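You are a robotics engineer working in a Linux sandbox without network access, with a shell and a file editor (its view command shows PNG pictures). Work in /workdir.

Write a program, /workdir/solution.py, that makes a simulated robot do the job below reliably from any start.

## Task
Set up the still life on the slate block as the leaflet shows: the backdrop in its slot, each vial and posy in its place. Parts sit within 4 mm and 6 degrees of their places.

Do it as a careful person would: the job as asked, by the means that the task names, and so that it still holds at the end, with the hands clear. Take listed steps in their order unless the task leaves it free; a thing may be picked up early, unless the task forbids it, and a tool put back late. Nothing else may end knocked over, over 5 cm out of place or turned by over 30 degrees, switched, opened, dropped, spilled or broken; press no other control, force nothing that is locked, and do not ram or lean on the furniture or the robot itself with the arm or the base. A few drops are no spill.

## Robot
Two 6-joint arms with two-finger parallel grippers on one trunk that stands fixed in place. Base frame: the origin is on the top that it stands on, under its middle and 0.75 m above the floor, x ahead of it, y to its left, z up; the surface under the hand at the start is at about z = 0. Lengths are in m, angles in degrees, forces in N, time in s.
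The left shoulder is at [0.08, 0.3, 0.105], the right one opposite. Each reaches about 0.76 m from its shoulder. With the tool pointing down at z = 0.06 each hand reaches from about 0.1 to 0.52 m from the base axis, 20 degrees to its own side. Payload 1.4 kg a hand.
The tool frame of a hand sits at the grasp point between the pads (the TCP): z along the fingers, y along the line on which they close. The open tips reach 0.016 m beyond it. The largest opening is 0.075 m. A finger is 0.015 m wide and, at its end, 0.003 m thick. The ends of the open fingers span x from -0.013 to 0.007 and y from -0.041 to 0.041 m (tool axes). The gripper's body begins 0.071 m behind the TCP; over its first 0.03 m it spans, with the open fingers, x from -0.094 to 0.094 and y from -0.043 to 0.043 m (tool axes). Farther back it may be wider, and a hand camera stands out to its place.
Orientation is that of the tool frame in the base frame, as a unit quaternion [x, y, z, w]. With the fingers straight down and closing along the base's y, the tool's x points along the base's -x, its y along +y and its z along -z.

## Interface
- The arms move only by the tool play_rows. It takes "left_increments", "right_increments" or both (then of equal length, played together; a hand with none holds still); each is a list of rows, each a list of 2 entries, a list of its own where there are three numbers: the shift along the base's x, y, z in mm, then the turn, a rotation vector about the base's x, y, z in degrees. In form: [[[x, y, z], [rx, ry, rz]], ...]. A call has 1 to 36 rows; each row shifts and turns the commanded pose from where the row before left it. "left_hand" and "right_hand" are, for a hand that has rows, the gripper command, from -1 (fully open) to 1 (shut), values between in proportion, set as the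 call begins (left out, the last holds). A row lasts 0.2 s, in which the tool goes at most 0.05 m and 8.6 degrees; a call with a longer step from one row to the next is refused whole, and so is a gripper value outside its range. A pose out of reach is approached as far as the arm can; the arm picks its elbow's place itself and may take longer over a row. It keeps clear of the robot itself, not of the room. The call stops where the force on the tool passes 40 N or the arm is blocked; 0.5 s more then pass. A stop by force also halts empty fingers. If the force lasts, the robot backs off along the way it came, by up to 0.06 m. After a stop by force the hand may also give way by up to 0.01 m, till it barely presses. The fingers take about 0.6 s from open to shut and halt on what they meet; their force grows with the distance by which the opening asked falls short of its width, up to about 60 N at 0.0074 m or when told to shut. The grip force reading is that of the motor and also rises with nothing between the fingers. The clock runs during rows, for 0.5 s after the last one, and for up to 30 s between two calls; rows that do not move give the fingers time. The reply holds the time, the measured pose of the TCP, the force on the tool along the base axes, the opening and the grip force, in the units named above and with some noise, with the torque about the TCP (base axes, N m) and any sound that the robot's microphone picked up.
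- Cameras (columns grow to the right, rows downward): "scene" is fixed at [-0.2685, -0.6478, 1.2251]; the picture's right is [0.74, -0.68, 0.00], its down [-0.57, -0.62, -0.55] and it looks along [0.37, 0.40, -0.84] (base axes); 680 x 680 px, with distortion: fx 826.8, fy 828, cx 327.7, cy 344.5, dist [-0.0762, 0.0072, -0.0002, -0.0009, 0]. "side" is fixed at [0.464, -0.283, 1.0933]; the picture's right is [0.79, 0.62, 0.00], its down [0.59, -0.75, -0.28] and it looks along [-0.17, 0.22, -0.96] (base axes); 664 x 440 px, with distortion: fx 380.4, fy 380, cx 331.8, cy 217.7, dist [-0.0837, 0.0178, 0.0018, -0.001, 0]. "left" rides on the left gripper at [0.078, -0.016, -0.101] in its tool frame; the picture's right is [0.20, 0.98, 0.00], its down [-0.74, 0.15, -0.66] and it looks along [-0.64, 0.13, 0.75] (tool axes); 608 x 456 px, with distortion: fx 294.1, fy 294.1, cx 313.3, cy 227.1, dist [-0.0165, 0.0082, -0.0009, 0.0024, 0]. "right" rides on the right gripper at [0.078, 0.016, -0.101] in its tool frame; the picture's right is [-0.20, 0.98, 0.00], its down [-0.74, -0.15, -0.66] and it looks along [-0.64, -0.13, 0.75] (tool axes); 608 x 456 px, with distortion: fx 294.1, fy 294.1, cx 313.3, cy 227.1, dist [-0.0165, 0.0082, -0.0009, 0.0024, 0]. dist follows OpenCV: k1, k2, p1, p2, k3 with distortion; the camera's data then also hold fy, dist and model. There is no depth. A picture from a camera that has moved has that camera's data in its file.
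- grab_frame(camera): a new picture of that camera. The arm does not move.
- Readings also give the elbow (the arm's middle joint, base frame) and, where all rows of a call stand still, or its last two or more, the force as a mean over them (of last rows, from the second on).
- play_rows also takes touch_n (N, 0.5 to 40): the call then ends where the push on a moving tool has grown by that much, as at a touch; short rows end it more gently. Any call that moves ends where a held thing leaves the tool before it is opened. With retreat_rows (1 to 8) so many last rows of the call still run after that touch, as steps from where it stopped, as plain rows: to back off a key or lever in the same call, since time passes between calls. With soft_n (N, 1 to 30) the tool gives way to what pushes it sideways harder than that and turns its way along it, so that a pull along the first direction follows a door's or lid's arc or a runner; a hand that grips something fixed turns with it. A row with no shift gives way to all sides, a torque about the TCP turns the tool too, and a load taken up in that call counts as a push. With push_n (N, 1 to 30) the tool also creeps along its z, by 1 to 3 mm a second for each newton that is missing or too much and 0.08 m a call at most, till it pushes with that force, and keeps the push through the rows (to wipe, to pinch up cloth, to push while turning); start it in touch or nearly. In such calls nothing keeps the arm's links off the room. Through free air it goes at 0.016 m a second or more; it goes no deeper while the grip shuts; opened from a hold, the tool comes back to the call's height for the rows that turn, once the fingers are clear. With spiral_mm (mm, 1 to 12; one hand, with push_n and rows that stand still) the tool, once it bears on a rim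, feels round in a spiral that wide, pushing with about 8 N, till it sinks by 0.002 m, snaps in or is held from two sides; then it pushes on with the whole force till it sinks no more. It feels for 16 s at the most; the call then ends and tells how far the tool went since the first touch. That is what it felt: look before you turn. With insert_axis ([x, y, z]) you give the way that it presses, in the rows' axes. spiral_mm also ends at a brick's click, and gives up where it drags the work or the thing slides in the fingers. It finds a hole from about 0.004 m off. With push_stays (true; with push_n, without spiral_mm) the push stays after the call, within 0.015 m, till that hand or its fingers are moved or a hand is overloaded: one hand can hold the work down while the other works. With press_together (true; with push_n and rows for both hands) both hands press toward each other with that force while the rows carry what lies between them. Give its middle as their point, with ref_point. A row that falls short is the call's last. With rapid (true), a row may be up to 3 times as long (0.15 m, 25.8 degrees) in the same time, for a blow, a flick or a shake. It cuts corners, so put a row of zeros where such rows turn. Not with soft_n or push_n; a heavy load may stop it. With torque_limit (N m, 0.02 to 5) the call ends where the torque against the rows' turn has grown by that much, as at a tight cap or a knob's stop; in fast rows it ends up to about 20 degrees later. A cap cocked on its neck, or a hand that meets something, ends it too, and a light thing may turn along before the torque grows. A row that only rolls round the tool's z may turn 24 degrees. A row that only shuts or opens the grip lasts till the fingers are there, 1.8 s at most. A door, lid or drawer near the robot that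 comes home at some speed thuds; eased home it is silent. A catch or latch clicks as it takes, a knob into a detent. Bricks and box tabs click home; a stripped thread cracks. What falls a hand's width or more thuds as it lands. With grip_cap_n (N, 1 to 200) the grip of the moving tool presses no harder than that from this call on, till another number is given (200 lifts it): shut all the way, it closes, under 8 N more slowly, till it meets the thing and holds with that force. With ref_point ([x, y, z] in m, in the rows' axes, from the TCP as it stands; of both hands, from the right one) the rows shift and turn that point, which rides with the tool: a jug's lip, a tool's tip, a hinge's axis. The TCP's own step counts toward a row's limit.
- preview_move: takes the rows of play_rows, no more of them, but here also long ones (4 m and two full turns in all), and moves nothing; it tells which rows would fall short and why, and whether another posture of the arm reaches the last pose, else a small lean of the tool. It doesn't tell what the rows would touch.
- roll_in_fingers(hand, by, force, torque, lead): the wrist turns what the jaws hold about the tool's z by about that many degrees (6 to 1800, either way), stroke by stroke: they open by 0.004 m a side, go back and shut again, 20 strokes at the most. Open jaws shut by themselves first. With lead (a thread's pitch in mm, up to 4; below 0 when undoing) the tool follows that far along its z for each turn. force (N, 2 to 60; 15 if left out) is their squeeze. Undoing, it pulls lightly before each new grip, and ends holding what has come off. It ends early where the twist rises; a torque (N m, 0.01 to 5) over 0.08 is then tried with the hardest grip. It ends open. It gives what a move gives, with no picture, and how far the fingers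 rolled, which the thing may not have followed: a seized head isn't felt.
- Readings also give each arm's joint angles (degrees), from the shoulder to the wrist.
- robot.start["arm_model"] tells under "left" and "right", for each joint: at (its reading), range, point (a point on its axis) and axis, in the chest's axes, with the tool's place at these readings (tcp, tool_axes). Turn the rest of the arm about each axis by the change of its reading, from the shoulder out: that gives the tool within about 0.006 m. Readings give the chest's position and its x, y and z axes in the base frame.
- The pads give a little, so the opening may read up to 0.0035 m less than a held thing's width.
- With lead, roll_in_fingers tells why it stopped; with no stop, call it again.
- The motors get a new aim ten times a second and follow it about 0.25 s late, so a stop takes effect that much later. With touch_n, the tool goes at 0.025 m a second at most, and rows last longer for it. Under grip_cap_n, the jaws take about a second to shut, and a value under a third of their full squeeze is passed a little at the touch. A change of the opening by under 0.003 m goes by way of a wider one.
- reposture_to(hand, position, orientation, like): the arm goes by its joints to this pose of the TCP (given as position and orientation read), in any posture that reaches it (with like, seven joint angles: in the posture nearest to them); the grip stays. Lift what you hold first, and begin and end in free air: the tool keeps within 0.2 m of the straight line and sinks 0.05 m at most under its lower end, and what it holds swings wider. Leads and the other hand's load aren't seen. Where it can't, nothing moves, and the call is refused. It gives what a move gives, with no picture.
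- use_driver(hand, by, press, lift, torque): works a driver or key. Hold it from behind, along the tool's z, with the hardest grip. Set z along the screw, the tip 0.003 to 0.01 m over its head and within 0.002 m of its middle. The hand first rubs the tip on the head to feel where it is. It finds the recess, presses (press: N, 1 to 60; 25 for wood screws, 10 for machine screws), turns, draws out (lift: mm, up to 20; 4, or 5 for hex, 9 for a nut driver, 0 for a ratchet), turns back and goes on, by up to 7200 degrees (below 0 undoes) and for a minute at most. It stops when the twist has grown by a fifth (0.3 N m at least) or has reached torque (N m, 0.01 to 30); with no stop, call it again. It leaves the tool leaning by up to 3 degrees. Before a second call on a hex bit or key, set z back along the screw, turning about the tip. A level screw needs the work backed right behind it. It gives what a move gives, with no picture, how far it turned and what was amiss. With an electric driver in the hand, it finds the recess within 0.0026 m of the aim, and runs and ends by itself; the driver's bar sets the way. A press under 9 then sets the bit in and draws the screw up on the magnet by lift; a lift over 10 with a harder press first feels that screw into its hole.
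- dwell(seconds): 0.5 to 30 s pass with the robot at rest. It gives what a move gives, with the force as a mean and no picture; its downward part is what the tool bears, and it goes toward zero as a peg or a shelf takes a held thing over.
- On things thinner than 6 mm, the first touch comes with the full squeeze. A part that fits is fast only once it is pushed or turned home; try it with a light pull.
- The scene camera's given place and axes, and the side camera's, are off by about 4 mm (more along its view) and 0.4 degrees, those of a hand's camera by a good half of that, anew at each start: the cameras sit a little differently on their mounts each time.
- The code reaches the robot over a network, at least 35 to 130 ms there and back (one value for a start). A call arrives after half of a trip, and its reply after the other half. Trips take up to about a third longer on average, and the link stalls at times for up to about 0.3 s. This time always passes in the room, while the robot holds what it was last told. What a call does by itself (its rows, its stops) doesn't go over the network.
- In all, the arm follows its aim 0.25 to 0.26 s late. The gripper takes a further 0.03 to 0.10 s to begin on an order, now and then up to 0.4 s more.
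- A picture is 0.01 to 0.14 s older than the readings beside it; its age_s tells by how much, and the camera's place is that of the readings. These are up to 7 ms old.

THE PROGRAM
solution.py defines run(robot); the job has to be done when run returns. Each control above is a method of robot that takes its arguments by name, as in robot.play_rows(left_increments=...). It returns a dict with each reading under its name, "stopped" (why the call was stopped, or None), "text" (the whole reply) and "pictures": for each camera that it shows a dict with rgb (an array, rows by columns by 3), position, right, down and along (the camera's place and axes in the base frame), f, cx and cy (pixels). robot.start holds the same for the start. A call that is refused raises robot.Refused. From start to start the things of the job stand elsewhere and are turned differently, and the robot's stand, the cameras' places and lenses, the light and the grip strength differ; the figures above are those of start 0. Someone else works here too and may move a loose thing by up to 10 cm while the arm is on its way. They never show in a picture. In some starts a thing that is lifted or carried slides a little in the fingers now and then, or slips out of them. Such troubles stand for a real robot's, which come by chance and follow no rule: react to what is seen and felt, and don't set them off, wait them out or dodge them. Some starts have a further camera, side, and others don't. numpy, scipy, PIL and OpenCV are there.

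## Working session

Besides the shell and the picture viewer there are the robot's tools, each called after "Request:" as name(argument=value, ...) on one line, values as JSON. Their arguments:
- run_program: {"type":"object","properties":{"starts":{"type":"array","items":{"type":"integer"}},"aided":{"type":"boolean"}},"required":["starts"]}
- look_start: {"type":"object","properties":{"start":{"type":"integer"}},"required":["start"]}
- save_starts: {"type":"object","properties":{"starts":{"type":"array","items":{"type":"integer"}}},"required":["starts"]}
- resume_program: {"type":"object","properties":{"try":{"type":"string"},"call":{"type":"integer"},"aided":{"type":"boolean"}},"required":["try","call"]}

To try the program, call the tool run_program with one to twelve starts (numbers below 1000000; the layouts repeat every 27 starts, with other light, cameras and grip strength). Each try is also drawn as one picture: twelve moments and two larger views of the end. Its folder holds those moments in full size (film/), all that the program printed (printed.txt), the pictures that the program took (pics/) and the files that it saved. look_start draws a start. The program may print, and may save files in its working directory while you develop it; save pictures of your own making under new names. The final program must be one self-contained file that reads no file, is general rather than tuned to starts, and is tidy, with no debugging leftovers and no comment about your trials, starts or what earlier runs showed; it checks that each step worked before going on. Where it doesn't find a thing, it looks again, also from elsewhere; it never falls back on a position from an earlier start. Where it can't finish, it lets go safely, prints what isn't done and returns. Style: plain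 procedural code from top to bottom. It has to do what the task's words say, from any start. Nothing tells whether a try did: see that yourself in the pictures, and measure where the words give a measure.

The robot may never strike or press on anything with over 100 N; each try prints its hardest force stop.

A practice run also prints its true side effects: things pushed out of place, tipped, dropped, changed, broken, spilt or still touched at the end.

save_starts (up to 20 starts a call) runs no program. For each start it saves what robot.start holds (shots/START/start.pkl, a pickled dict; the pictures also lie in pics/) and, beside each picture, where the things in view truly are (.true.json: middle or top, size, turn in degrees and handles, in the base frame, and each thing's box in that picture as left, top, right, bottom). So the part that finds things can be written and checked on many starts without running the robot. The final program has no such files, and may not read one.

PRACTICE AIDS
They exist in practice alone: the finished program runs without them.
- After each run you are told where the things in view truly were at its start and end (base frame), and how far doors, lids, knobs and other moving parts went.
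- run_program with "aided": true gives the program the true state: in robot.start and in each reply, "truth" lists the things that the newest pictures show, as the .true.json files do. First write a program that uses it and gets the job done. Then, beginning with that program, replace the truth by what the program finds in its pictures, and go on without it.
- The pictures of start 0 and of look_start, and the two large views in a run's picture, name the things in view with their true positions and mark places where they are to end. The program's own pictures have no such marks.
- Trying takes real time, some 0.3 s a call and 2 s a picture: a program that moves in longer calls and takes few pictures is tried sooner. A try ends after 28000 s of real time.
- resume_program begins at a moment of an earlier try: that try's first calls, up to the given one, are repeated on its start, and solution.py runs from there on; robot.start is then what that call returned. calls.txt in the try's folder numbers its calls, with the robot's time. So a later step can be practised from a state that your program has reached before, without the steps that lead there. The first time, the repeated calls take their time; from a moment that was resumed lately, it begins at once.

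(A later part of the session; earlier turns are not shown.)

```bash
cd /workdir && cat src/a_kin.py src/b_cam.py src/c_room.py
```

```text
import itertools

import cv2
import numpy as np
from scipy.linalg import block_diag
from scipy.spatial.transform import Rotation

# ---------------------------------------------------------------- frames

UP = np.array([0.0, 0.0, 1.0])
RANDOM = np.random.default_rng(0)


def unit(v):
    v = np.asarray(v, float)
    return v / (np.linalg.norm(v, axis=-1, keepdims=True) + 1e-12)


def turn(vector):
    return Rotation.from_rotvec(vector).as_matrix()


def turn_vector(matrix):
    return Rotation.from_matrix(matrix).as_rotvec()


def frame(rotation=np.eye(3), position=(0, 0, 0)):
    rotation, position = np.asarray(rotation, float), np.asarray(position, float)
    out = np.zeros(np.broadcast_shapes(rotation.shape[:-2], position.shape[:-1]) + (4, 4))
    out[..., :3, :3], out[..., :3, 3], out[..., 3, 3] = rotation, position, 1
    return out


def flat_frame(x, y, yaw, z=0.0):
    return frame(about(2, yaw), (x, y, z))


def inverse(pose):
    back = np.swapaxes(pose[..., :3, :3], -1, -2)
    return frame(back, -(back @ pose[..., :3, 3:])[..., 0])


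def apply(pose, points):
    return np.asarray(points, float) @ pose[:3, :3].T + pose[:3, 3]


def shifted(pose, offset):
    return frame(pose[..., :3, :3], pose[..., :3, 3] + offset)


def nudge(six):
    """The pose for a shift and a rotation vector (..., 6)."""
    six = np.asarray(six, float)
    return frame(turn(six[..., 3:]), six[..., :3])


def six_of(pose):
    return np.concatenate([pose[..., :3, 3], turn_vector(pose[..., :3, :3])], -1)


def adjoint(pose):
    """Takes a small shift and turn from the pose's own axes to those that it is given in."""
    rotation = pose[:3, :3]
    return np.block([[rotation, np.cross(pose[:3, 3], rotation.T).T], [np.zeros((3, 3)), rotation]])


def about(axis, angle):
    """Rotation matrices about a coordinate axis, for any array of angles."""
    angle = np.asarray(angle, float)
    i, j = (axis + 1) % 3, (axis + 2) % 3
    out = np.zeros(angle.shape + (3, 3))
    out[..., axis, axis] = 1
    out[..., i, i] = out[..., j, j] = np.cos(angle)
    out[..., j, i] = np.sin(angle)
    out[..., i, j] = -out[..., j, i]
    return out


def yaw_of(vector):
    return np.arctan2(vector[1], vector[0])


def wrap(angle):
    return (angle + np.pi) % (2 * np.pi) - np.pi


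# ---------------------------------------------------------------- arm kinematics

HANDS = ("left", "right")
OTHER = {"left": "right", "right": "left"}
FOOT = {"left": np.array([0.06, 0.3, 0.0]), "right": np.array([0.06, -0.3, 0.0])}
JOINT_AXIS = (2, 1, 1, 1, 2, 0)
LINK = np.array([[0.02, 0, 0.105], [0, 0, 0.264], [0.245, 0, 0.06], [0.074, 0, 0], [0, 0, 0], [0.1663, 0, -0.044]])
TOOL_AXES = np.array([[0, 0, 1.0], [0, 1, 0], [-1, 0, 0]])
JOINT_LOW = np.radians([-146, -88, -88, -88, -84, -118])
JOINT_HIGH = np.radians([146, 118, 85, 88, 84, 118])
JOINT_LEVER = np.array([0.45, 0.45, 0.4, 0.3, 0.25, 0.18])
PARKED = {hand: np.radians([0, -35, 8, 70, 0, 0]) for hand in HANDS}
LOOKOUT = np.radians([0, -25, -5, 80, 0, 0])

# How each arm's foot and joints are off from their readings, as far as the pictures have shown it.
STAND = {hand: np.eye(4) for hand in HANDS}
JOINT_OFFSET = {hand: np.zeros(6) for hand in HANDS}


def chain(hand, q):
    """Each link's rotation and origin, and the tool's pose, for joint angles q (..., 6)."""
    q = np.asarray(q, float)
    rotation, point = STAND[hand][:3, :3], apply(STAND[hand], FOOT[hand]) + np.zeros(q.shape[:-1] + (3,))
    rotations, points = [], []
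    for k in range(6):
        rotation = rotation @ about(JOINT_AXIS[k], q[..., k])
        rotations.append(rotation)
        points.append(point)
        point = point + rotation @ LINK[k]
    return rotations, points, frame(rotation @ TOOL_AXES, point)


def tool_pose(hand, q):
    return chain(hand, q)[2]


def joints_for(hand, pose):
    """Joint angles for tool poses (..., 4, 4) and the room left to the nearest limit (below 0: out of reach)."""
    pose = inverse(STAND[hand]) @ pose
    flange = pose[..., :3, :3] @ TOOL_AXES.T
    wrist = pose[..., :3, 3] - flange @ LINK[5] - FOOT[hand]
    q1 = np.arctan2(wrist[..., 1], wrist[..., 0])
    local = about(2, -q1) @ flange
    pitch = np.arctan2(-local[..., 2, 0], local[..., 0, 0])
    q5 = np.arcsin(np.clip(local[..., 1, 0], -1, 1))
    q6 = np.arctan2(-local[..., 1, 2], local[..., 1, 1])
    out = np.hypot(wrist[..., 0], wrist[..., 1]) - LINK[0, 0] - LINK[3, 0] * np.cos(pitch)
    high = wrist[..., 2] - LINK[0, 2] + LINK[3, 0] * np.sin(pitch)
    upper, fore = LINK[1, 2], np.linalg.norm(LINK[2])
    cosine = (out ** 2 + high ** 2 - upper ** 2 - fore ** 2) / (2 * upper * fore)
    bend = np.arccos(np.clip(cosine, -1, 1))
    q2 = np.arctan2(out, high) - np.arctan2(fore * np.sin(bend), upper + fore * np.cos(bend))
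    q3 = bend - np.arctan2(LINK[2, 0], LINK[2, 2])
    q = np.stack([q1, q2, q3, wrap(pitch - q2 - q3), q5, q6], -1)
    low, high = JOINT_LOW + np.maximum(JOINT_OFFSET[hand], 0), JOINT_HIGH + np.minimum(JOINT_OFFSET[hand], 0)
    room = np.minimum(np.minimum(q - low, high - q).min(-1), (bend - 0.3) / 3)
    return q, room
from a_kin import *
# ---------------------------------------------------------------- cameras

MOUNT = {"left": nudge([0.0782, -0.0162, -0.101, -0.5996, -0.4877, 1.3039]),
         "right": nudge([0.0782, 0.0162, -0.101, -0.515, -0.6322, 1.69])}
VIEW_NUMBERS = itertools.count()


def make_view(name, picture):
    axes = np.array([picture["right"], picture["down"], picture["along"]], float).T
    return {"name": name, "number": next(VIEW_NUMBERS), "rgb": np.array(picture["rgb"], np.uint8),
            "f": np.array([picture["f"], picture.get("fy", picture["f"])], float),
            "c": np.array([picture["cx"], picture["cy"]], float),
            "dist": np.array(picture.get("dist", np.zeros(5)), float),
            "read": frame(turn(turn_vector(axes)), picture["position"]),
            "pose": frame(turn(turn_vector(axes)), picture["position"])}


def pixels(view, local):
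    """Pixels of points given in the camera's frame; far outside the picture for what it cannot see."""
    depth = np.maximum(local[..., 2], 1e-6)
    x, y = np.clip(local[..., 0] / depth, -20, 20), np.clip(local[..., 1] / depth, -20, 20)
    k1, k2, p1, p2, k3 = view["dist"].tolist()
    (fx, fy), (cx, cy) = view["f"].tolist(), view["c"].tolist()
    r2 = np.minimum(x * x + y * y, 2.5)
    gain = 1 + r2 * (k1 + r2 * (k2 + r2 * k3)) + 2 * (p1 * y + p2 * x)
    return np.stack([(x * gain + p2 * r2) * fx + cx, (y * gain + p1 * r2) * fy + cy], -1)


def project(view, points):
    return pixels(view, apply(inverse(view["pose"]), points))


def rays(view, uv):
    """Unit rays through pixels, in the camera's frame."""
    matrix = np.array([[view["f"][0], 0, view["c"][0]], [0, view["f"][1], view["c"][1]], [0, 0, 1]])
    flat = cv2.undistortPoints(np.asarray(uv, float).reshape(-1, 1, 2), matrix, view["dist"])[:, 0]
    return unit(np.c_[flat, np.ones(len(flat))])


def on_level(view, uv, z):
    way = rays(view, uv) @ view["pose"][:3, :3].T
    eye = view["pose"][:3, 3]
    return eye + way * ((z - eye[2]) / np.minimum(way[:, 2:], -1e-3))


def sample(image, uv):
    """Bilinear samples of an image at pixels (..., 2); zero outside."""
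    flat = np.asarray(uv, np.float32).reshape(-1, 2)
    grid = np.zeros((-(-max(len(flat), 1) // 512) * 512, 2), np.float32)
    grid[:len(flat)] = flat
    out = cv2.remap(image, grid.reshape(-1, 512, 2), None, cv2.INTER_LINEAR)
    return out.reshape((-1,) + image.shape[2:])[:len(flat)].reshape(np.shape(uv)[:-1] + image.shape[2:])
from a_kin import *
from b_cam import *
# ---------------------------------------------------------------- the parts and their places

BLOCK_HALF = np.array([0.11, 0.043])
BLOCK_TOP, BLOCK_FLOOR = 0.03, 0.008
HOLE_PITCH, HOLE_Y, HOLE_RADIUS = 0.065, -0.018, 0.01012
SLOT_Y, SLOT_HALF = 0.031, np.array([0.0908, 0.0018])
BOARD_HALF, BOARD_HEIGHT, BOARD_THICK = 0.09, 0.22, 0.003
VIAL_RADIUS, BORE_RADIUS = 0.01, 0.0073
VIAL_HEIGHT = {"blue": 0.072, "orange": 0.088, "green": 0.056}
STEM_RADIUS, POSY_RESTING, POSY_SLOPE = 0.0055, 0.014, 0.085
TABLE_HALF = np.array([0.6, 0.4])

# The leaflet, seen with the backdrop behind: from the left, yellow in blue, teal in orange, pink in green.
COLUMN = {"blue": -1, "orange": 0, "green": 1, "yellow": -1, "teal": 0, "pink": 1}
VIALS, POSIES = ("blue", "orange", "green"), ("yellow", "teal", "pink")
VIAL_OF = dict(zip(POSIES, VIALS))
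THINGS = ("block", "board") + VIALS + POSIES


def kind_of(name):
    return "vial" if name in VIALS else "posy" if name in POSIES else name


def title_of(name):
    return f"{name} {kind_of(name)}" if name in COLUMN else name


def middle_of(name):
    return UP * {"board": BOARD_HEIGHT / 2, "block": BLOCK_TOP, "posy": 0.105}.get(kind_of(name), VIAL_HEIGHT.get(name, 0) / 2)


def place_of(name, block):
    """Where a part's frame (at its foot, z along it) is to end."""
    if name == "board":
        return block @ frame(position=(0, SLOT_Y, BLOCK_FLOOR))
    return block @ frame(position=(COLUMN[name] * HOLE_PITCH, HOLE_Y, BLOCK_FLOOR + 0.003 * (name in POSIES)))


def holder_of(board):
    return flat_frame(*board[:2, 3], yaw_of(board[:3, 0]))


def mouth_height(name):
    return BLOCK_FLOOR + VIAL_HEIGHT[VIAL_OF[name]] if name in POSIES else BLOCK_TOP


def lying(pose, height, back, slope=0.0):
    """The frame of a long part that lies along a level pose's x, with its foot so far back."""
    return pose @ frame(about(1, np.pi / 2 - slope), (0, 0, height)) @ frame(position=(0, 0, -back))


def on_table(table, points, margin=0.0):
    return (abs(apply(inverse(table), points)[..., :2]) < TABLE_HALF - margin).all(-1)


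# ---------------------------------------------------------------- room for the arm

FINGER_BALLS = 0.001 * np.array([(x, y, z, r) for z, y, r, row in (
    (13, 1.5, 3.5, (0,)), (6, 2, 3.5, (1, -5)), (-2, 2.5, 4, (1, -5, -11)), (-11, 3.5, 5, (0, -10, -20)),
    (-21, 6.5, 7.5, (-2, -15, -28)), (-34, 10, 10.5, (-5, -22, -40)), (-50, 12, 13, (-7, -30, -55)),
    (-61, 12, 13, (-60, -81)), (-72, 11, 13, (-8, -44, -80))) for x in row])
PALM_BALLS = 0.001 * np.array(
    [(x, y, -78, 13) for x in (-8, -26, -44, -62, -80) for y in (-31, 31)]
    + [(x, y, -78, 13) for x in (-8, -80) for y in (-10, 10)]
    + [(-76, y, -100, 17) for y in (-9, 9)] + [(-12, y, -92, 12) for y in (-26, 0, 26)]
    + [(-44, 0, z, 31) for z in (-100, -122, -144, -166)]
    + [(x, 0, -118, 14) for x in (0, 20, 40, 60)])
ARM_BALLS = ((1, [(0, 0, 0.16, 0.04), (0, 0, 0.21, 0.04)]),
             (2, [(0, 0, 0, 0.055)] + [(x, 0, 0.06, 0.036) for x in (0.04, 0.08, 0.12, 0.16, 0.2)]),
             (3, [(0, 0, 0, 0.044), (0.03, 0, 0.01, 0.036), (0.072, 0, 0.055, 0.035), (0.072, 0, 0.08, 0.036)]))


def slab(pose, centre, half, rounding=0.0):
    """An obstacle: a box grown by a radius."""
    pose = pose @ frame(position=centre)
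    span = np.abs(pose[:3, :3]) @ half + rounding
    return pose[:3, :3], pose[:3, 3], np.asarray(half, float), rounding, span


def rod(a, b, radius):
    along = unit(np.subtract(b, a))
    side = unit(np.cross(along, [0.36, 0.8, 0.48]))
    pose = frame(np.array([side, np.cross(along, side), along]).T, np.add(a, b) / 2)
    return slab(pose, (0, 0, 0), (0, 0, np.linalg.norm(np.subtract(b, a)) / 2), radius)


def grown(solid, by):
    return (*solid[:3], solid[3] + by, solid[4] + by)


def solids(name, pose):
    kind = kind_of(name)
    if kind == "vial":
        return [slab(pose, (0, 0, VIAL_HEIGHT[name] / 2), (0.004, 0.004, VIAL_HEIGHT[name] / 2 - 0.005), 0.006)]
    if kind == "posy":
        return [slab(pose, (0, 0, 0.075), (0, 0, 0.07), 0.008), slab(pose, (0, 0, 0.175), (0, 0, 0.02), 0.027)]
    if kind == "leaflet":
        return [slab(pose @ frame(about(0, -0.505), (0, -0.023, 0.1325)), (0, 0.02, 0), (0.21, 0.02, 0.151), 0.004),
                slab(pose, (0, 0.05, 0.07), (0.21, 0.047, 0.07), 0.004)]
    if kind == "table":
        return [slab(pose, (0, 0.91, 1), (2, 0.5, 1.5)), slab(pose, (1.25, 0, 1), (0.5, 2, 1.5)),
                slab(pose, (-1.18, 0, 0), (0.5, 0.5, 0.28))]
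    centre, half = {"unseen": ((1, 0, 0), (1, 2, 0.24)),
                    "block": ((0, 0, 0.015), (0.11, 0.043, 0.015)), "board": ((0, 0, 0.11), (0.09, 0.002, 0.11)),
                    "holder": ((0, 0, 0.013), (0.04, 0.03, 0.013)), "rest": ((0, 0, 0.007), (0.012, 0.1, 0.0075))}[kind]
    return [slab(pose, centre, half)]


def part_balls(name):
    """Balls that cover a carried part, in its own frame."""
    if name in VIALS:
        return np.array([(0, 0, z, 0.011) for z in np.linspace(0.009, VIAL_HEIGHT[name] - 0.009, 6)])
    if name in POSIES:
        return np.array([(0, 0, z, 0.007) for z in np.arange(0.005, 0.135, 0.012)]
                        + [(0, 0, z, 0.023) for z in (0.155, 0.173, 0.191)])
    return np.array([(x, 0, z, 0.004) for x in np.linspace(-0.087, 0.087, 11) for z in np.linspace(0.003, 0.217, 12)
                     if abs(x) > 0.08 or z < 0.01 or z > 0.21 or abs(abs(x) - 0.035) < 0.005])


def body_solids(hand, other_q, berth=0.0):
    """The arms' feet, and with an extra berth the trunk and the other arm."""
    rotations, points, tool = chain(OTHER[hand], other_q)
    feet = [rod((0, 0, 0), (0, 0, 0.06), 0.057), rod(FOOT[hand], FOOT[hand] + [0, 0, 0.1], 0.06),
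            *[slab(np.eye(4), foot, (0.037, 0.1, 0.066), 0.005) for foot in FOOT.values()]]
    trunk = [rod((-0.01, 0, 0.11), (-0.161, 0, 0.544), 0.03), rod((-0.161, 0, 0.56), (-0.113, 0, 0.669), 0.08)]
    arm = [rod(points[0], points[1], 0.06), rod(points[1], points[2], 0.056),
           rod(points[2] + rotations[2] @ [0.03, 0, 0.06], points[3], 0.046),
           rod(points[4], points[4] + rotations[3] @ [0, 0, 0.08], 0.04),
           rod(points[3], apply(tool, (-0.044, 0, -0.1)), 0.046),
           slab(tool, (-0.044, 0, -0.07), (0.046, 0.06, 0.03), 0.004),
           slab(tool, (-0.02, 0, -0.014), (0.024, 0.045, 0.028), 0.004),
           rod(apply(tool, (0, 0, -0.12)), apply(tool, (0.083, 0, -0.107)), 0.034)]
    return feet + [grown(solid, berth / 2) for solid in trunk] + [grown(solid, berth) for solid in arm]


def arm_balls(hand, q, width, load):
    rotations, points, tool = chain(hand, q)
    finger = FINGER_BALLS + [0, width / 2, 0, 0]
    camera = np.r_[apply(MOUNT[hand], (0, 0, -0.007)), 0.02]
    balls = np.vstack([finger, finger * [1, -1, 1, 1], PALM_BALLS, camera, load])
    centres = [balls[:, :3] @ np.swapaxes(tool[:, :3, :3], 1, 2) + tool[:, None, :3, 3]]
    radii = [balls[:, 3]]
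    for k, link in ARM_BALLS:
        link = np.array(link)
        centres.append(link[:, :3] @ np.swapaxes(rotations[k], 1, 2) + points[k][:, None])
        radii.append(link[:, 3])
    return np.concatenate(centres, 1), np.concatenate(radii), len(balls), points


def gap_to_rod(centres, a, b):
    along, offset = (b - a)[:, None], centres - a[:, None]
    share = np.clip((offset * along).sum(-1) / (along * along).sum(-1), 0, 1)
    return np.linalg.norm(offset - share[..., None] * along, axis=-1)


def clearance(hand, q, obstacles, width, load=np.zeros((0, 4)), limit=0.04):
    """For each posture, the least gap between the arm with its load and the room, up to a limit."""
    q = np.atleast_2d(q)
    if len(q) > 500:
        return np.concatenate([clearance(hand, some, obstacles, width, load, limit) for some in np.array_split(q, 2)])
    centres, radii, in_hand, points = arm_balls(hand, q, width, load)
    gaps = np.minimum(centres[..., 2] - radii + 0.008 * (radii < 0.0036), limit)
    some = np.r_[0:in_hand - len(load):3, in_hand - len(load) - 1:in_hand]
    own = (gap_to_rod(centres[:, some], points[1], points[2]) - radii[some] - 0.045).min(1)
    some = np.r_[in_hand - len(load) - 1:in_hand]
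    own = np.minimum(own, (gap_to_rod(centres[:, some], centres[:, in_hand + 3], points[3]) - radii[some] - 0.035).min(1))
    own = np.minimum(own, np.einsum("ni,ni->n", points[4] - points[0], unit((points[1] - points[0]) @ STAND[hand][:3, :3] * [1, 1, 0])) - 0.05)
    flat, flat_gaps = centres.reshape(-1, 3), gaps.reshape(-1)
    x, y, z = np.ascontiguousarray(flat.T, np.float32)
    reach = np.tile(radii + limit, len(centres)).astype(np.float32)
    for rotation, centre, half, rounding, span in obstacles:
        (cx, cy, cz), (sx, sy, sz) = centre.tolist(), span.tolist()
        near = np.flatnonzero(np.maximum(np.maximum(abs(x - cx) - sx, abs(y - cy) - sy), abs(z - cz) - sz) < reach)
        if len(near):
            beyond = np.maximum(np.abs((flat[near] - centre) @ rotation) - half, 0)
            gap = np.sqrt(np.einsum("ij,ij->i", beyond, beyond)) - rounding - reach[near] + limit
            flat_gaps[near] = np.minimum(flat_gaps[near], gap)
    return np.minimum(flat_gaps.reshape(gaps.shape).min(1), own)
```

```bash
cd /workdir && cat src/d_see.py
```

```text
from c_room import *
# ---------------------------------------------------------------- what the pictures show

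# Colour classes as (hue, half range, least saturation), and contrasts as weights on log red, green and blue.
HUES = {"blue": (221, 20, 0.3), "green": (108, 28, 0.33), "orange": (19, 8, 0.55), "teal": (172, 20, 0.35),
        "pink": (346, 13, 0.42), "yellow": (42, 9, 0.66), "straw": (36, 12, 0.44), "wood": (31, 7, 0.44)}
CONTRASTS = {"dark": (-1, -1, -1), "light": (1.4, 1.4, 1.4), "pale": (-8, 0, 8), "warm": (3.3, 0, -3.3),
             "paper": (-1, 0, 5), "bluer": (-3.3, 0, 3.3), "greener": (-6, 6, 0), "redder": (5, -5, 0),
             "any": (-8, 0, 8)}
EDGE_DOUBT = {"block": 0.15, "board": 0.4, "vial": 0.25, "posy": 0.45}
GLASS = {"blue": "bluer", "green": "greener", "orange": "redder"}
FINGER_HULL = 0.001 * np.array([(3, 0, 16), (-3, 0, 16), (3, 3, 16), (-3, 3, 16), (4, 0, -60), (4, 24, -42),
                                (4, 24, -85), (-60, 0, -40), (-92, 0, -50), (-92, 24, -85)])
RECENT_MAPS = {}


def feature(rgb, key):
    """A colour class (0 to 1) or a contrast (about 1 across a clear edge) of colours (n, m, 3)."""
    if key in CONTRASTS:
        return np.log(rgb + 12) @ np.array(CONTRASTS[key], np.float32)
    hue, spread, least = HUES[key]
    hsv = cv2.cvtColor(rgb.astype(np.float32) / 255, cv2.COLOR_RGB2HSV)
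    return (np.clip((spread - abs((hsv[..., 0] - hue + 180) % 360 - 180)) / 4 + 0.5, 0, 1)
            * np.clip((hsv[..., 1] - least) / 0.12 + 0.5, 0, 1) * np.clip(hsv[..., 2] / 0.08 - 1, 0, 1))


def smoothed(view):
    return cv2.GaussianBlur(view["rgb"].astype(np.float32), (0, 0), 0.7)


def feature_map(view, key):
    tag = view["number"], key
    RECENT_MAPS[tag] = RECENT_MAPS.pop(tag) if tag in RECENT_MAPS else feature(smoothed(view), key)
    if len(RECENT_MAPS) > 36:
        del RECENT_MAPS[next(iter(RECENT_MAPS))]
    return RECENT_MAPS[tag]


def corners(x, y, z):
    return np.array([(a, b, c) for a in x for b in y for c in z], float)


def mask_robot(view, joints, widths, mount):
    """Marks the pixels that the robot does not cover."""
    hidden = np.zeros(view["rgb"].shape[:2], np.uint8)
    balls = [np.c_[np.linspace(a, b, count), np.full(count, radius)] for a, b, radius, count in (
        ((0, 0, 0.02), (0, 0, 0.06), 0.05, 2), ((-0.01, 0, 0.11), (-0.161, 0, 0.544), 0.018, 30),
        ((-0.161, 0, 0.544), (-0.161, 0, 0.7), 0.02, 8), ((-0.113, -0.025, 0.669), (-0.113, 0.025, 0.669), 0.05, 2))]
    for hand in HANDS:
        if hand == view["name"]:
            half = widths[hand] / 2
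            finger = FINGER_HULL + [0, half, 0]
            for hull in (finger, finger * [1, -1, 1], corners((-0.09, 0.004), (-0.043, 0.043), (-0.1, -0.066)),
                         corners((-0.02, 0.004), (-half, 0.04 - half), (-0.07, -0.058))):
                outline = pixels(view, apply(inverse(mount), hull)).astype(np.int32)
                cv2.fillConvexPoly(hidden, cv2.convexHull(outline), 1)
        else:
            centres, radii, _, points = arm_balls(hand, joints[hand][None], widths[hand], np.zeros((0, 4)))
            balls += [np.c_[centres[0], radii], np.c_[np.linspace(points[1][0], points[2][0], 9), np.full(9, 0.042)],
                      [np.r_[FOOT[hand] + [0, 0, 0.05], 0.05]]]
    balls = np.vstack(balls)
    local = apply(inverse(view["pose"]), balls[:, :3])
    for uv, point, radius in zip(pixels(view, local), local, balls[:, 3]):
        if point[2] > 0.5 * np.linalg.norm(point):
            size = view["f"][0] * (radius + 0.006) * np.linalg.norm(point) / point[2] ** 2
            cv2.circle(hidden, (int(uv[0]), int(uv[1])), int(size), 1, -1)
    hidden[[0, -1]], hidden[:, [0, -1]] = 1, 1
    view["free"] = 1 - cv2.dilate(hidden, np.ones((5, 5), np.uint8))


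# An outline is a list of strokes: points, outward normals, tangents, how deep the inside is, and its feature.

def stroke(a, b, normal, count, key, depth=1.0):
    share = (np.arange(count)[:, None] + 0.5) / count
    return (np.array(a) * (1 - share) + np.array(b) * share, np.tile(np.array(normal, float), (count, 1)),
            np.tile(unit(np.subtract(b, a)), (count, 1)), depth, key)


def ring(centre, radius, count, key):
    angle = np.arange(count) * 2 * np.pi / count
    normal = np.c_[np.cos(angle), np.sin(angle), 0 * angle]
    return centre + radius * normal, normal, np.cross(UP, normal), radius, key


def rectangle(centre, u, v, counts, key):
    centre, u, v = np.array(centre), np.array(u), np.array(v)
    return [stroke(centre + s * b - a, centre + s * b + a, s * unit(b), count, key, np.linalg.norm(b))
            for a, b, count in ((u, v, counts[0]), (v, u, counts[1])) for s in (-1, 1)]


def flanks(radius, low, high, count, key):
    """Both sides of a round thing that is seen from along -y."""
    return [stroke((s * radius, 0, low), (s * radius, 0, high), (s, 0, 0), count, key, radius) for s in (-1, 1)]


def cap(z, way, key, half=0.003, count=1, y=0.0):
    return stroke((-half, y, z), (half, y, z), (0, 0, way), count, key)


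def hole_rings(count):
    return [ring(np.array([k * HOLE_PITCH, HOLE_Y, BLOCK_TOP]), HOLE_RADIUS, count, "dark") for k in (-1, 0, 1)]


def rough_outline(name):
    kind = kind_of(name)
    if kind == "vial":
        return flanks(0.009, 0.003, VIAL_HEIGHT[name] - 0.006, 4, name) + [
            cap(-0.002, -1, name), cap(VIAL_HEIGHT[name], 1, name)]
    if kind == "posy":
        return flanks(0.017, 0.15, 0.195, 4, name) + flanks(0.005, 0.0, 0.12, 6, "straw") + [
            cap(0, -1, "straw"), cap(0.2, 1, name, 0.008, 2)]
    if kind == "block":
        return (rectangle((0, 0, BLOCK_TOP), (BLOCK_HALF[0], 0, 0), (0, BLOCK_HALF[1], 0), (5, 2), "pale") + hole_rings(4)
                + rectangle((0, SLOT_Y, BLOCK_TOP), (SLOT_HALF[0], 0, 0), (0, SLOT_HALF[1], 0), (5, 1), "dark")[:1])
    if kind == "board":
        return rectangle((0, 0, BOARD_HEIGHT / 2), (BOARD_HALF, 0, 0), (0, 0, BOARD_HEIGHT / 2), (6, 6), "pale")[1:] + [
            stroke((s * 0.05, 0, 0), (s * 0.09, 0, 0), (0, 0, -1), 1, "pale") for s in (-1, 1)] + [
            stroke((-0.04, s * 0.032, 0.003), (0.04, s * 0.032, 0.003), (0, s * 0.8, -0.6), 3, "wood") for s in (-1, 1)]
    if kind == "leaflet":
        return rectangle((0, -0.023, 0.1325), (0.21, 0, 0), (0, 0.0735, 0.1325), (8, 6), "paper")
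    if kind == "table":
        return rectangle((0, 0, 0), (TABLE_HALF[0] - 0.008, 0, 0), (0, TABLE_HALF[1] - 0.008, 0), (18, 10), "light")
    return rectangle((0, 0, 0.012), (0.013, 0, 0), (0, 0.1, 0), (1, 6), "wood")


def facing(poses, eye):
    """The turn about a round thing's own axis that has it seen from along -y."""
    local = np.einsum("...ij,...i->...j", poses[..., :3, :3], eye - poses[..., :3, 3])
    return about(2, np.arctan2(local[..., 0], -local[..., 1]))


def fine_outline(name, pose, view):
    eye = view["pose"][:3, 3]
    local = apply(inverse(pose), eye)
    pixel = np.linalg.norm(local) / view["f"][0]
    strokes = []
    if name == "block":
        slot = max(SLOT_HALF[1], 1.1 * pixel / max(unit(local[1:])[1], 0.3))
        strokes = hole_rings(24) + rectangle((0, SLOT_Y, BLOCK_TOP), (SLOT_HALF[0], 0, 0), (0, slot, 0), (24, 2), "dark")
        for points, normal, tangent, depth, _ in rectangle(
                (0, 0, BLOCK_TOP), (BLOCK_HALF[0], 0, 0), (0, BLOCK_HALF[1], 0), (24, 12), ""):
            side_seen = unit(local - points.mean(0)) @ normal[0]
            if side_seen < -0.01:
                strokes.append((points, normal, tangent, depth, "dark"))
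            elif side_seen > 0.5 * np.linalg.norm(local):
                strokes += [(points, normal, tangent, depth, "any"), (points * [1, 1, 0], 0 * normal - UP, tangent, depth, "dark")]
        return strokes
    if name == "board":
        near = np.array([0, np.sign(local[1]) * BOARD_THICK / 2, 0])
        for points, normal, tangent, depth, key in rectangle(
                (0, 0, BOARD_HEIGHT / 2), (BOARD_HALF, 0, 0), (0, 0, BOARD_HEIGHT / 2), (40, 40), "any"):
            rim_seen = unit(local - points.mean(0)) @ normal[0]
            if rim_seen * BOARD_THICK > 1.5 * pixel and pose[2, :3] @ normal[0] > 0.7:
                strokes += [(points - near, normal, tangent, depth, "light"), (points + near, normal, tangent, depth, "dark")]
            else:
                strokes.append((points - near * np.sign(rim_seen), normal, tangent, depth, key))
        return strokes
    if name in VIALS:
        top = np.array([0, 0, VIAL_HEIGHT[name]])
        steep = unit(local - top)[2]
        for points, normal, tangent, depth, key in (ring(top, BORE_RADIUS, 24, "dark"), ring(top, VIAL_RADIUS, 24, "light")):
            wide = (VIAL_RADIUS - BORE_RADIUS) * steep > 2.5 * pixel * np.hypot(normal[:, 1], steep * normal[:, 0]) + 0.0005
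            strokes.append((points[wide], normal[wide], tangent[wide], depth, key))
        round_parts = [(VIAL_RADIUS, 0.004, top[2] - 0.004, 16, GLASS[name])]
        points, normal, tangent, depth, key = ring(np.zeros(3), VIAL_RADIUS, 24, GLASS[name])
        front = normal[:, 1] * np.sign(local[2]) < -0.45
        strokes.append((points[front], normal[front] - UP, tangent[front], depth, key))
    else:
        round_parts = [(0.005, 0.018, 0.09, 20, "warm"), (0.0058, 0.007, 0.014, 3, "warm"), (0.0058, 0.094, 0.115, 8, "warm")]
        steep = unit(local)[2]
        strokes.append(cap(0, -1, "warm", 0.003, 5, -0.004 * np.sign(steep)))
    away = np.hypot(local[0], local[1])
    for radius, low, high, count, key in round_parts:
        if name in POSIES and name in view["gripped"]:  # the fingers squeeze a posy thin along its whole length
            radius *= np.hypot(local[0] * min(view["gripped"][name] / 0.012, 1), local[1]) / (away + 1e-9)
        if away > 3 * radius:
            strokes += [(points * [np.sqrt(1 - (radius / away) ** 2), 1, 1] - [0, radius ** 2 / away, 0], *rest)
                        for points, *rest in flanks(radius, low, high, count, key)]
    spin = facing(pose, eye).T
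    return [(points @ spin, normal @ spin, tangent @ spin, depth, key) for points, normal, tangent, depth, key in strokes]


def match(views, name, poses, gap):
    """How well each pose's outline parts the thing's colour from its surroundings, and how much of it is in view."""
    strokes = rough_outline(name)
    count = sum(len(s[0]) for s in strokes)
    total, seen = np.zeros(len(poses)), np.zeros(len(poses))
    for view in views:
        rotation = poses[:, :3, :3]
        if name in COLUMN:
            rotation = rotation @ facing(poses, view["pose"][:3, 3])
        rotation = (np.swapaxes(rotation, 1, 2) @ view["pose"][:3, :3]).astype(np.float32)
        origin = apply(inverse(view["pose"]), poses[:, None, :3, 3]).astype(np.float32)
        for points, normal, _, depth, key in strokes:
            probes = np.vstack([points - normal * min(gap, depth), points + normal * gap]).astype(np.float32)
            uv = pixels(view, probes @ rotation + origin).reshape(len(poses), 2, -1, 2)
            value, free = sample(feature_map(view, key), uv), sample(view["free"], uv)
            free = free[:, 0] * free[:, 1]
            total += (np.clip(value[:, 0] - value[:, 1], -0.5, 1) * free).sum(1)
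            seen += free.sum(1)
    return total / (seen + 0.6 * count), seen / count


def search(views, name, poses, spread, hinge=np.eye(4), gap=0.012):
    """The pose that matches best, starting from these and varying them about the hinge in ever finer steps."""
    score = np.concatenate([match(views, name, poses[k:k + 4000], gap)[0] for k in range(0, len(poses), 4000)])
    for keep in (60, 20, 6, 2, 1):
        poses = poses[np.argsort(-score)[:keep]]
        steps = RANDOM.uniform(-1, 1, (max(60, 600 // len(poses)), 6)) @ spread.T
        steps[0] = 0
        trials = poses[:, None] @ (hinge @ nudge(steps) @ inverse(hinge))
        gap, spread = max(0.7 * gap, 0.004), 0.55 * spread
        score = match(views, name, trials.reshape(-1, 4, 4), gap)[0].reshape(len(poses), -1)
        poses, score = trials[np.arange(len(poses)), score.argmax(1)], score.max(1)
    return poses[0], score[0]


def level_poses(places, yaws, z=0.0):
    places = np.c_[places[:, :2], np.full(len(places), z)]
    return frame(about(2, np.radians(yaws))[None], places[:, None]).reshape(-1, 4, 4)


def grid(x, y, step):
    return np.stack(np.meshgrid(np.arange(*x, step), np.arange(*y, step), [0.0]), -1).reshape(-1, 3)


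def coloured_places(views, key, table, z, count):
    """The spots at this height over the table that most look like the colour."""
    places = apply(table, grid((-0.59, 0.59), (-0.39, 0.39), 0.006)) + z * UP
    total, seen = 0.0, 0.5
    for view in views:
        uv = project(view, places)
        free = sample(view["free"], uv)
        total, seen = total + sample(feature_map(view, key), uv) * free, seen + free
    return places[np.argsort(-total / seen)[:count]]


def find_table(views):
    poses = level_poses(grid((0.0, 0.5), (-0.4, 0.4), 0.02), np.arange(-150, -29, 2.5))
    feet = np.einsum("nij,nki->nkj", poses[:, :2, :2], np.array([[0.06, 0.3], [0.06, -0.3], [0, 0]]) - poses[:, None, :2, 3])
    poses = poses[(abs(feet) < TABLE_HALF).all((1, 2))]
    return search(views, "table", poses, np.diag([0.015, 0.015, 0, 0, 0, 0.025]), gap=0.025)


def find_anywhere(views, name, table):
    """The best match for a thing as it stands or lies anywhere on the table."""
    if name == "leaflet":
        poses = table @ level_poses(grid((-0.45, 0.45), (-0.1, 0.33), 0.02), np.arange(-30, 31, 5))
        return search(views, name, poses, np.diag([0.015, 0.015, 0, 0, 0, 0.06]), gap=0.025)
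    if name == "block":
        places = apply(table, grid((-0.55, 0.55), (-0.35, 0.35), 0.012)) + BLOCK_TOP * UP
        total, seen = 0.0, 0.5
        for view in views:
            uv = project(view, places)
            free = sample(view["free"], uv) > 0
            slate = sample(feature_map(view, "pale"), uv) + 0.3 * sample(feature_map(view, "dark"), uv)
            if free.any():
                total, seen = total + np.clip(slate - np.median(slate[free]), 0, 1.5) * free, seen + free
        places = places[np.argsort(-total / seen)[:900]]
        return search(views, name, level_poses(places, np.arange(0, 360, 8)), np.diag([0.008, 0.008, 0, 0, 0, 0.08]))
    if name == "board":
        places = coloured_places(views, "wood", table, 0.015, 700)
        places = np.unique(np.round((places[:, None] + grid((-0.03, 0.04), (-0.03, 0.04), 0.01)).reshape(-1, 3) / 0.012), axis=0)
        return search(views, name, level_poses(places * 0.012, np.arange(0, 180, 7.5), 0.006), np.diag([0.008, 0.008, 0, 0.01, 0, 0.08]), gap=0.015)
    if name == "rest":
        poses = level_poses(coloured_places(views, "wood", table, 0.014, 600), np.arange(0, 180, 5))
        return search(views, name, poses, np.diag([0.005, 0.008, 0, 0, 0, 0.05]))
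    if name in VIALS:
        poses = level_poses(coloured_places(views, name, table, VIAL_HEIGHT[name] / 2, 400), [0])
        return search(views, name, poses, np.diag([0.005, 0.005, 0, 0, 0, 0]))
    poses = lying(level_poses(coloured_places(views, name, table, 0.022, 120), np.arange(0, 360, 3)), 0.02, 0.175)
    return search(views, name, poses, np.diag([0, 0.005, 0.008, 0.04, 0, 0]), frame(position=(0, 0, 0.12)))


def find_fallen(views, name, table):
    """The best matches for a vial (either way round) or a posy that lies on the bare table."""
    if name in POSIES:
        poses = level_poses(coloured_places(views, name, table, 0.022, 120), np.arange(0, 360, 3))
        poses = lying(poses, POSY_RESTING + 0.07 * POSY_SLOPE, 0.175, POSY_SLOPE)
        return [search(views, name, poses, np.diag([0, 0.005, 0.008, 0.04, 0, 0]), frame(position=0.12 * UP))[0]]
    half = VIAL_HEIGHT[name] / 2
    poses = lying(level_poses(coloured_places(views, name, table, VIAL_RADIUS, 150), np.arange(0, 180, 10)), VIAL_RADIUS, half)
    pose = search(views, name, poses, np.diag([0, 0.005, 0.005, 0.1, 0, 0]), frame(position=half * UP))[0]
    return [pose, pose @ frame(about(0, np.pi), 2 * half * UP)]


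def in_sight(eye, points, blockers):
    """Which points no obstacle hides from the eye."""
    clear = np.ones(np.broadcast_shapes(np.shape(eye), np.shape(points))[:-1], bool)
    for rotation, centre, half, rounding, _ in blockers:
        start, way = (eye - centre) @ rotation, (points - eye) @ rotation + 1e-12
        a, b = (-half - rounding - 0.002 - start) / way, (half + rounding + 0.002 - start) / way
        enter, leave = np.minimum(a, b).max(-1), np.maximum(a, b).min(-1)
        clear &= (enter > leave) | (enter > 0.995) | (leave < 0)
    return clear


def trace(view, to_camera, strokes, reach):
    """For each point of an outline, the nearest fitting edge in the picture: its pixel, its normal, seen, found."""
    points, normal, tangent = (np.vstack([s[k] for s in strokes]) for k in range(3))
    weights = np.vstack([np.tile(CONTRASTS[s[4]], (len(s[0]), 1)) for s in strokes])
    uv = pixels(view, apply(to_camera, points))
    along = unit(pixels(view, apply(to_camera, points + 1e-4 * tangent)) - uv)
    across = np.c_[-along[:, 1], along[:, 0]]
    across *= np.where(((pixels(view, apply(to_camera, points + 1e-4 * normal)) - uv) * across).sum(1) < 0, -1, 1)[:, None]
    steps = np.arange(-reach - 1.5, reach + 1.6, 0.5)
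    line = uv[:, None] + across[:, None] * steps[:, None]
    rgb = sample(smoothed(view), [line + k * along[:, None] for k in (-1, 0, 1)]).mean(0)
    slope = np.linalg.norm(rgb[:, 2:] - rgb[:, :-2], axis=2)
    before, here, after = slope[:, 1:-3], slope[:, 2:-2], slope[:, 3:-1]
    tone = np.einsum("nsc,nc->ns", np.log(rgb + 12), weights)
    contrast = np.clip(tone[:, :-6] - tone[:, 6:], 0.4 * np.concatenate([[s[4] == "any"] * len(s[0]) for s in strokes])[:, None], 1)
    merit = ((here >= before) & (here > after) & (here > 5) & (contrast > 0.15)) * contrast * np.minimum(here / 14, 1)
    merit = merit * np.exp(-(steps[3:-3] / reach) ** 2)
    pick = (np.arange(len(uv)), merit.argmax(1))
    offset = steps[3:-3][pick[1]] + 0.25 * (before - after)[pick] / np.minimum((before - 2 * here + after)[pick], -1e-6)
    seen = sample(view["free"], line).min(1) > 0
    return points, uv + across * offset[:, None], across, seen, seen & (merit[pick] > 0)


def fit(view, name, pose, spread, blockers, start):
    """Fits a thing's outline to the edges in a view, within the spread about its expected pose; each stroke may be a little off."""
    x, prior = six_of(inverse(pose) @ start), np.linalg.inv(spread)
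    to_camera = inverse(view["pose"]) @ pose
    for reach in (6, 3, 2, 2):
        now = pose @ nudge(x)
        strokes = fine_outline(name, now, view)
        points, uv, across, seen, found = trace(view, to_camera @ nudge(x), strokes, reach)
        seen &= in_sight(view["pose"][:3, 3], apply(now, points), blockers)
        member = np.repeat(np.eye(len(strokes)), [len(s[0]) for s in strokes], 0)
        points, uv, across, member = (values[found & seen] for values in (points, uv, across, member))
        varied = to_camera @ nudge(x + 1e-6 * np.eye(7, 6))
        misses = ((pixels(view, points @ np.swapaxes(varied[:, :3, :3], 1, 2) + varied[:, None, :3, 3]) - uv) * across).sum(-1)
        miss, slopes = misses[6], (misses[:6] - misses[6]).T / 1e-6
        for softness in (0.6, 0.4, 0.3, 0.25, 0.25):
            shared = member * (6 / (1 + (miss / (softness * reach)) ** 2))[:, None]
            weight = np.diag(shared.sum(1)) - shared / (shared.sum(0) + EDGE_DOUBT[kind_of(name)] ** -2) @ shared.T
            information = slopes.T @ weight @ slopes
            step = np.linalg.solve(information + prior, slopes.T @ weight @ miss + prior @ x)
            x, miss = x - step, miss - slopes @ step
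    hits, own = int((abs(miss) < 0.7 + EDGE_DOUBT[kind_of(name)]).sum()), block_diag(turn(x[3:]), turn(x[3:] / 2))
    return {"pose": pose @ nudge(x), "hits": hits, "visible": int(seen.sum()), "share": hits / max(seen.sum(), 1),
            "information": own.T @ information @ own,
            "rest": own.T @ np.linalg.solve(information + 0.1 * prior, slopes.T @ weight @ miss)}
```

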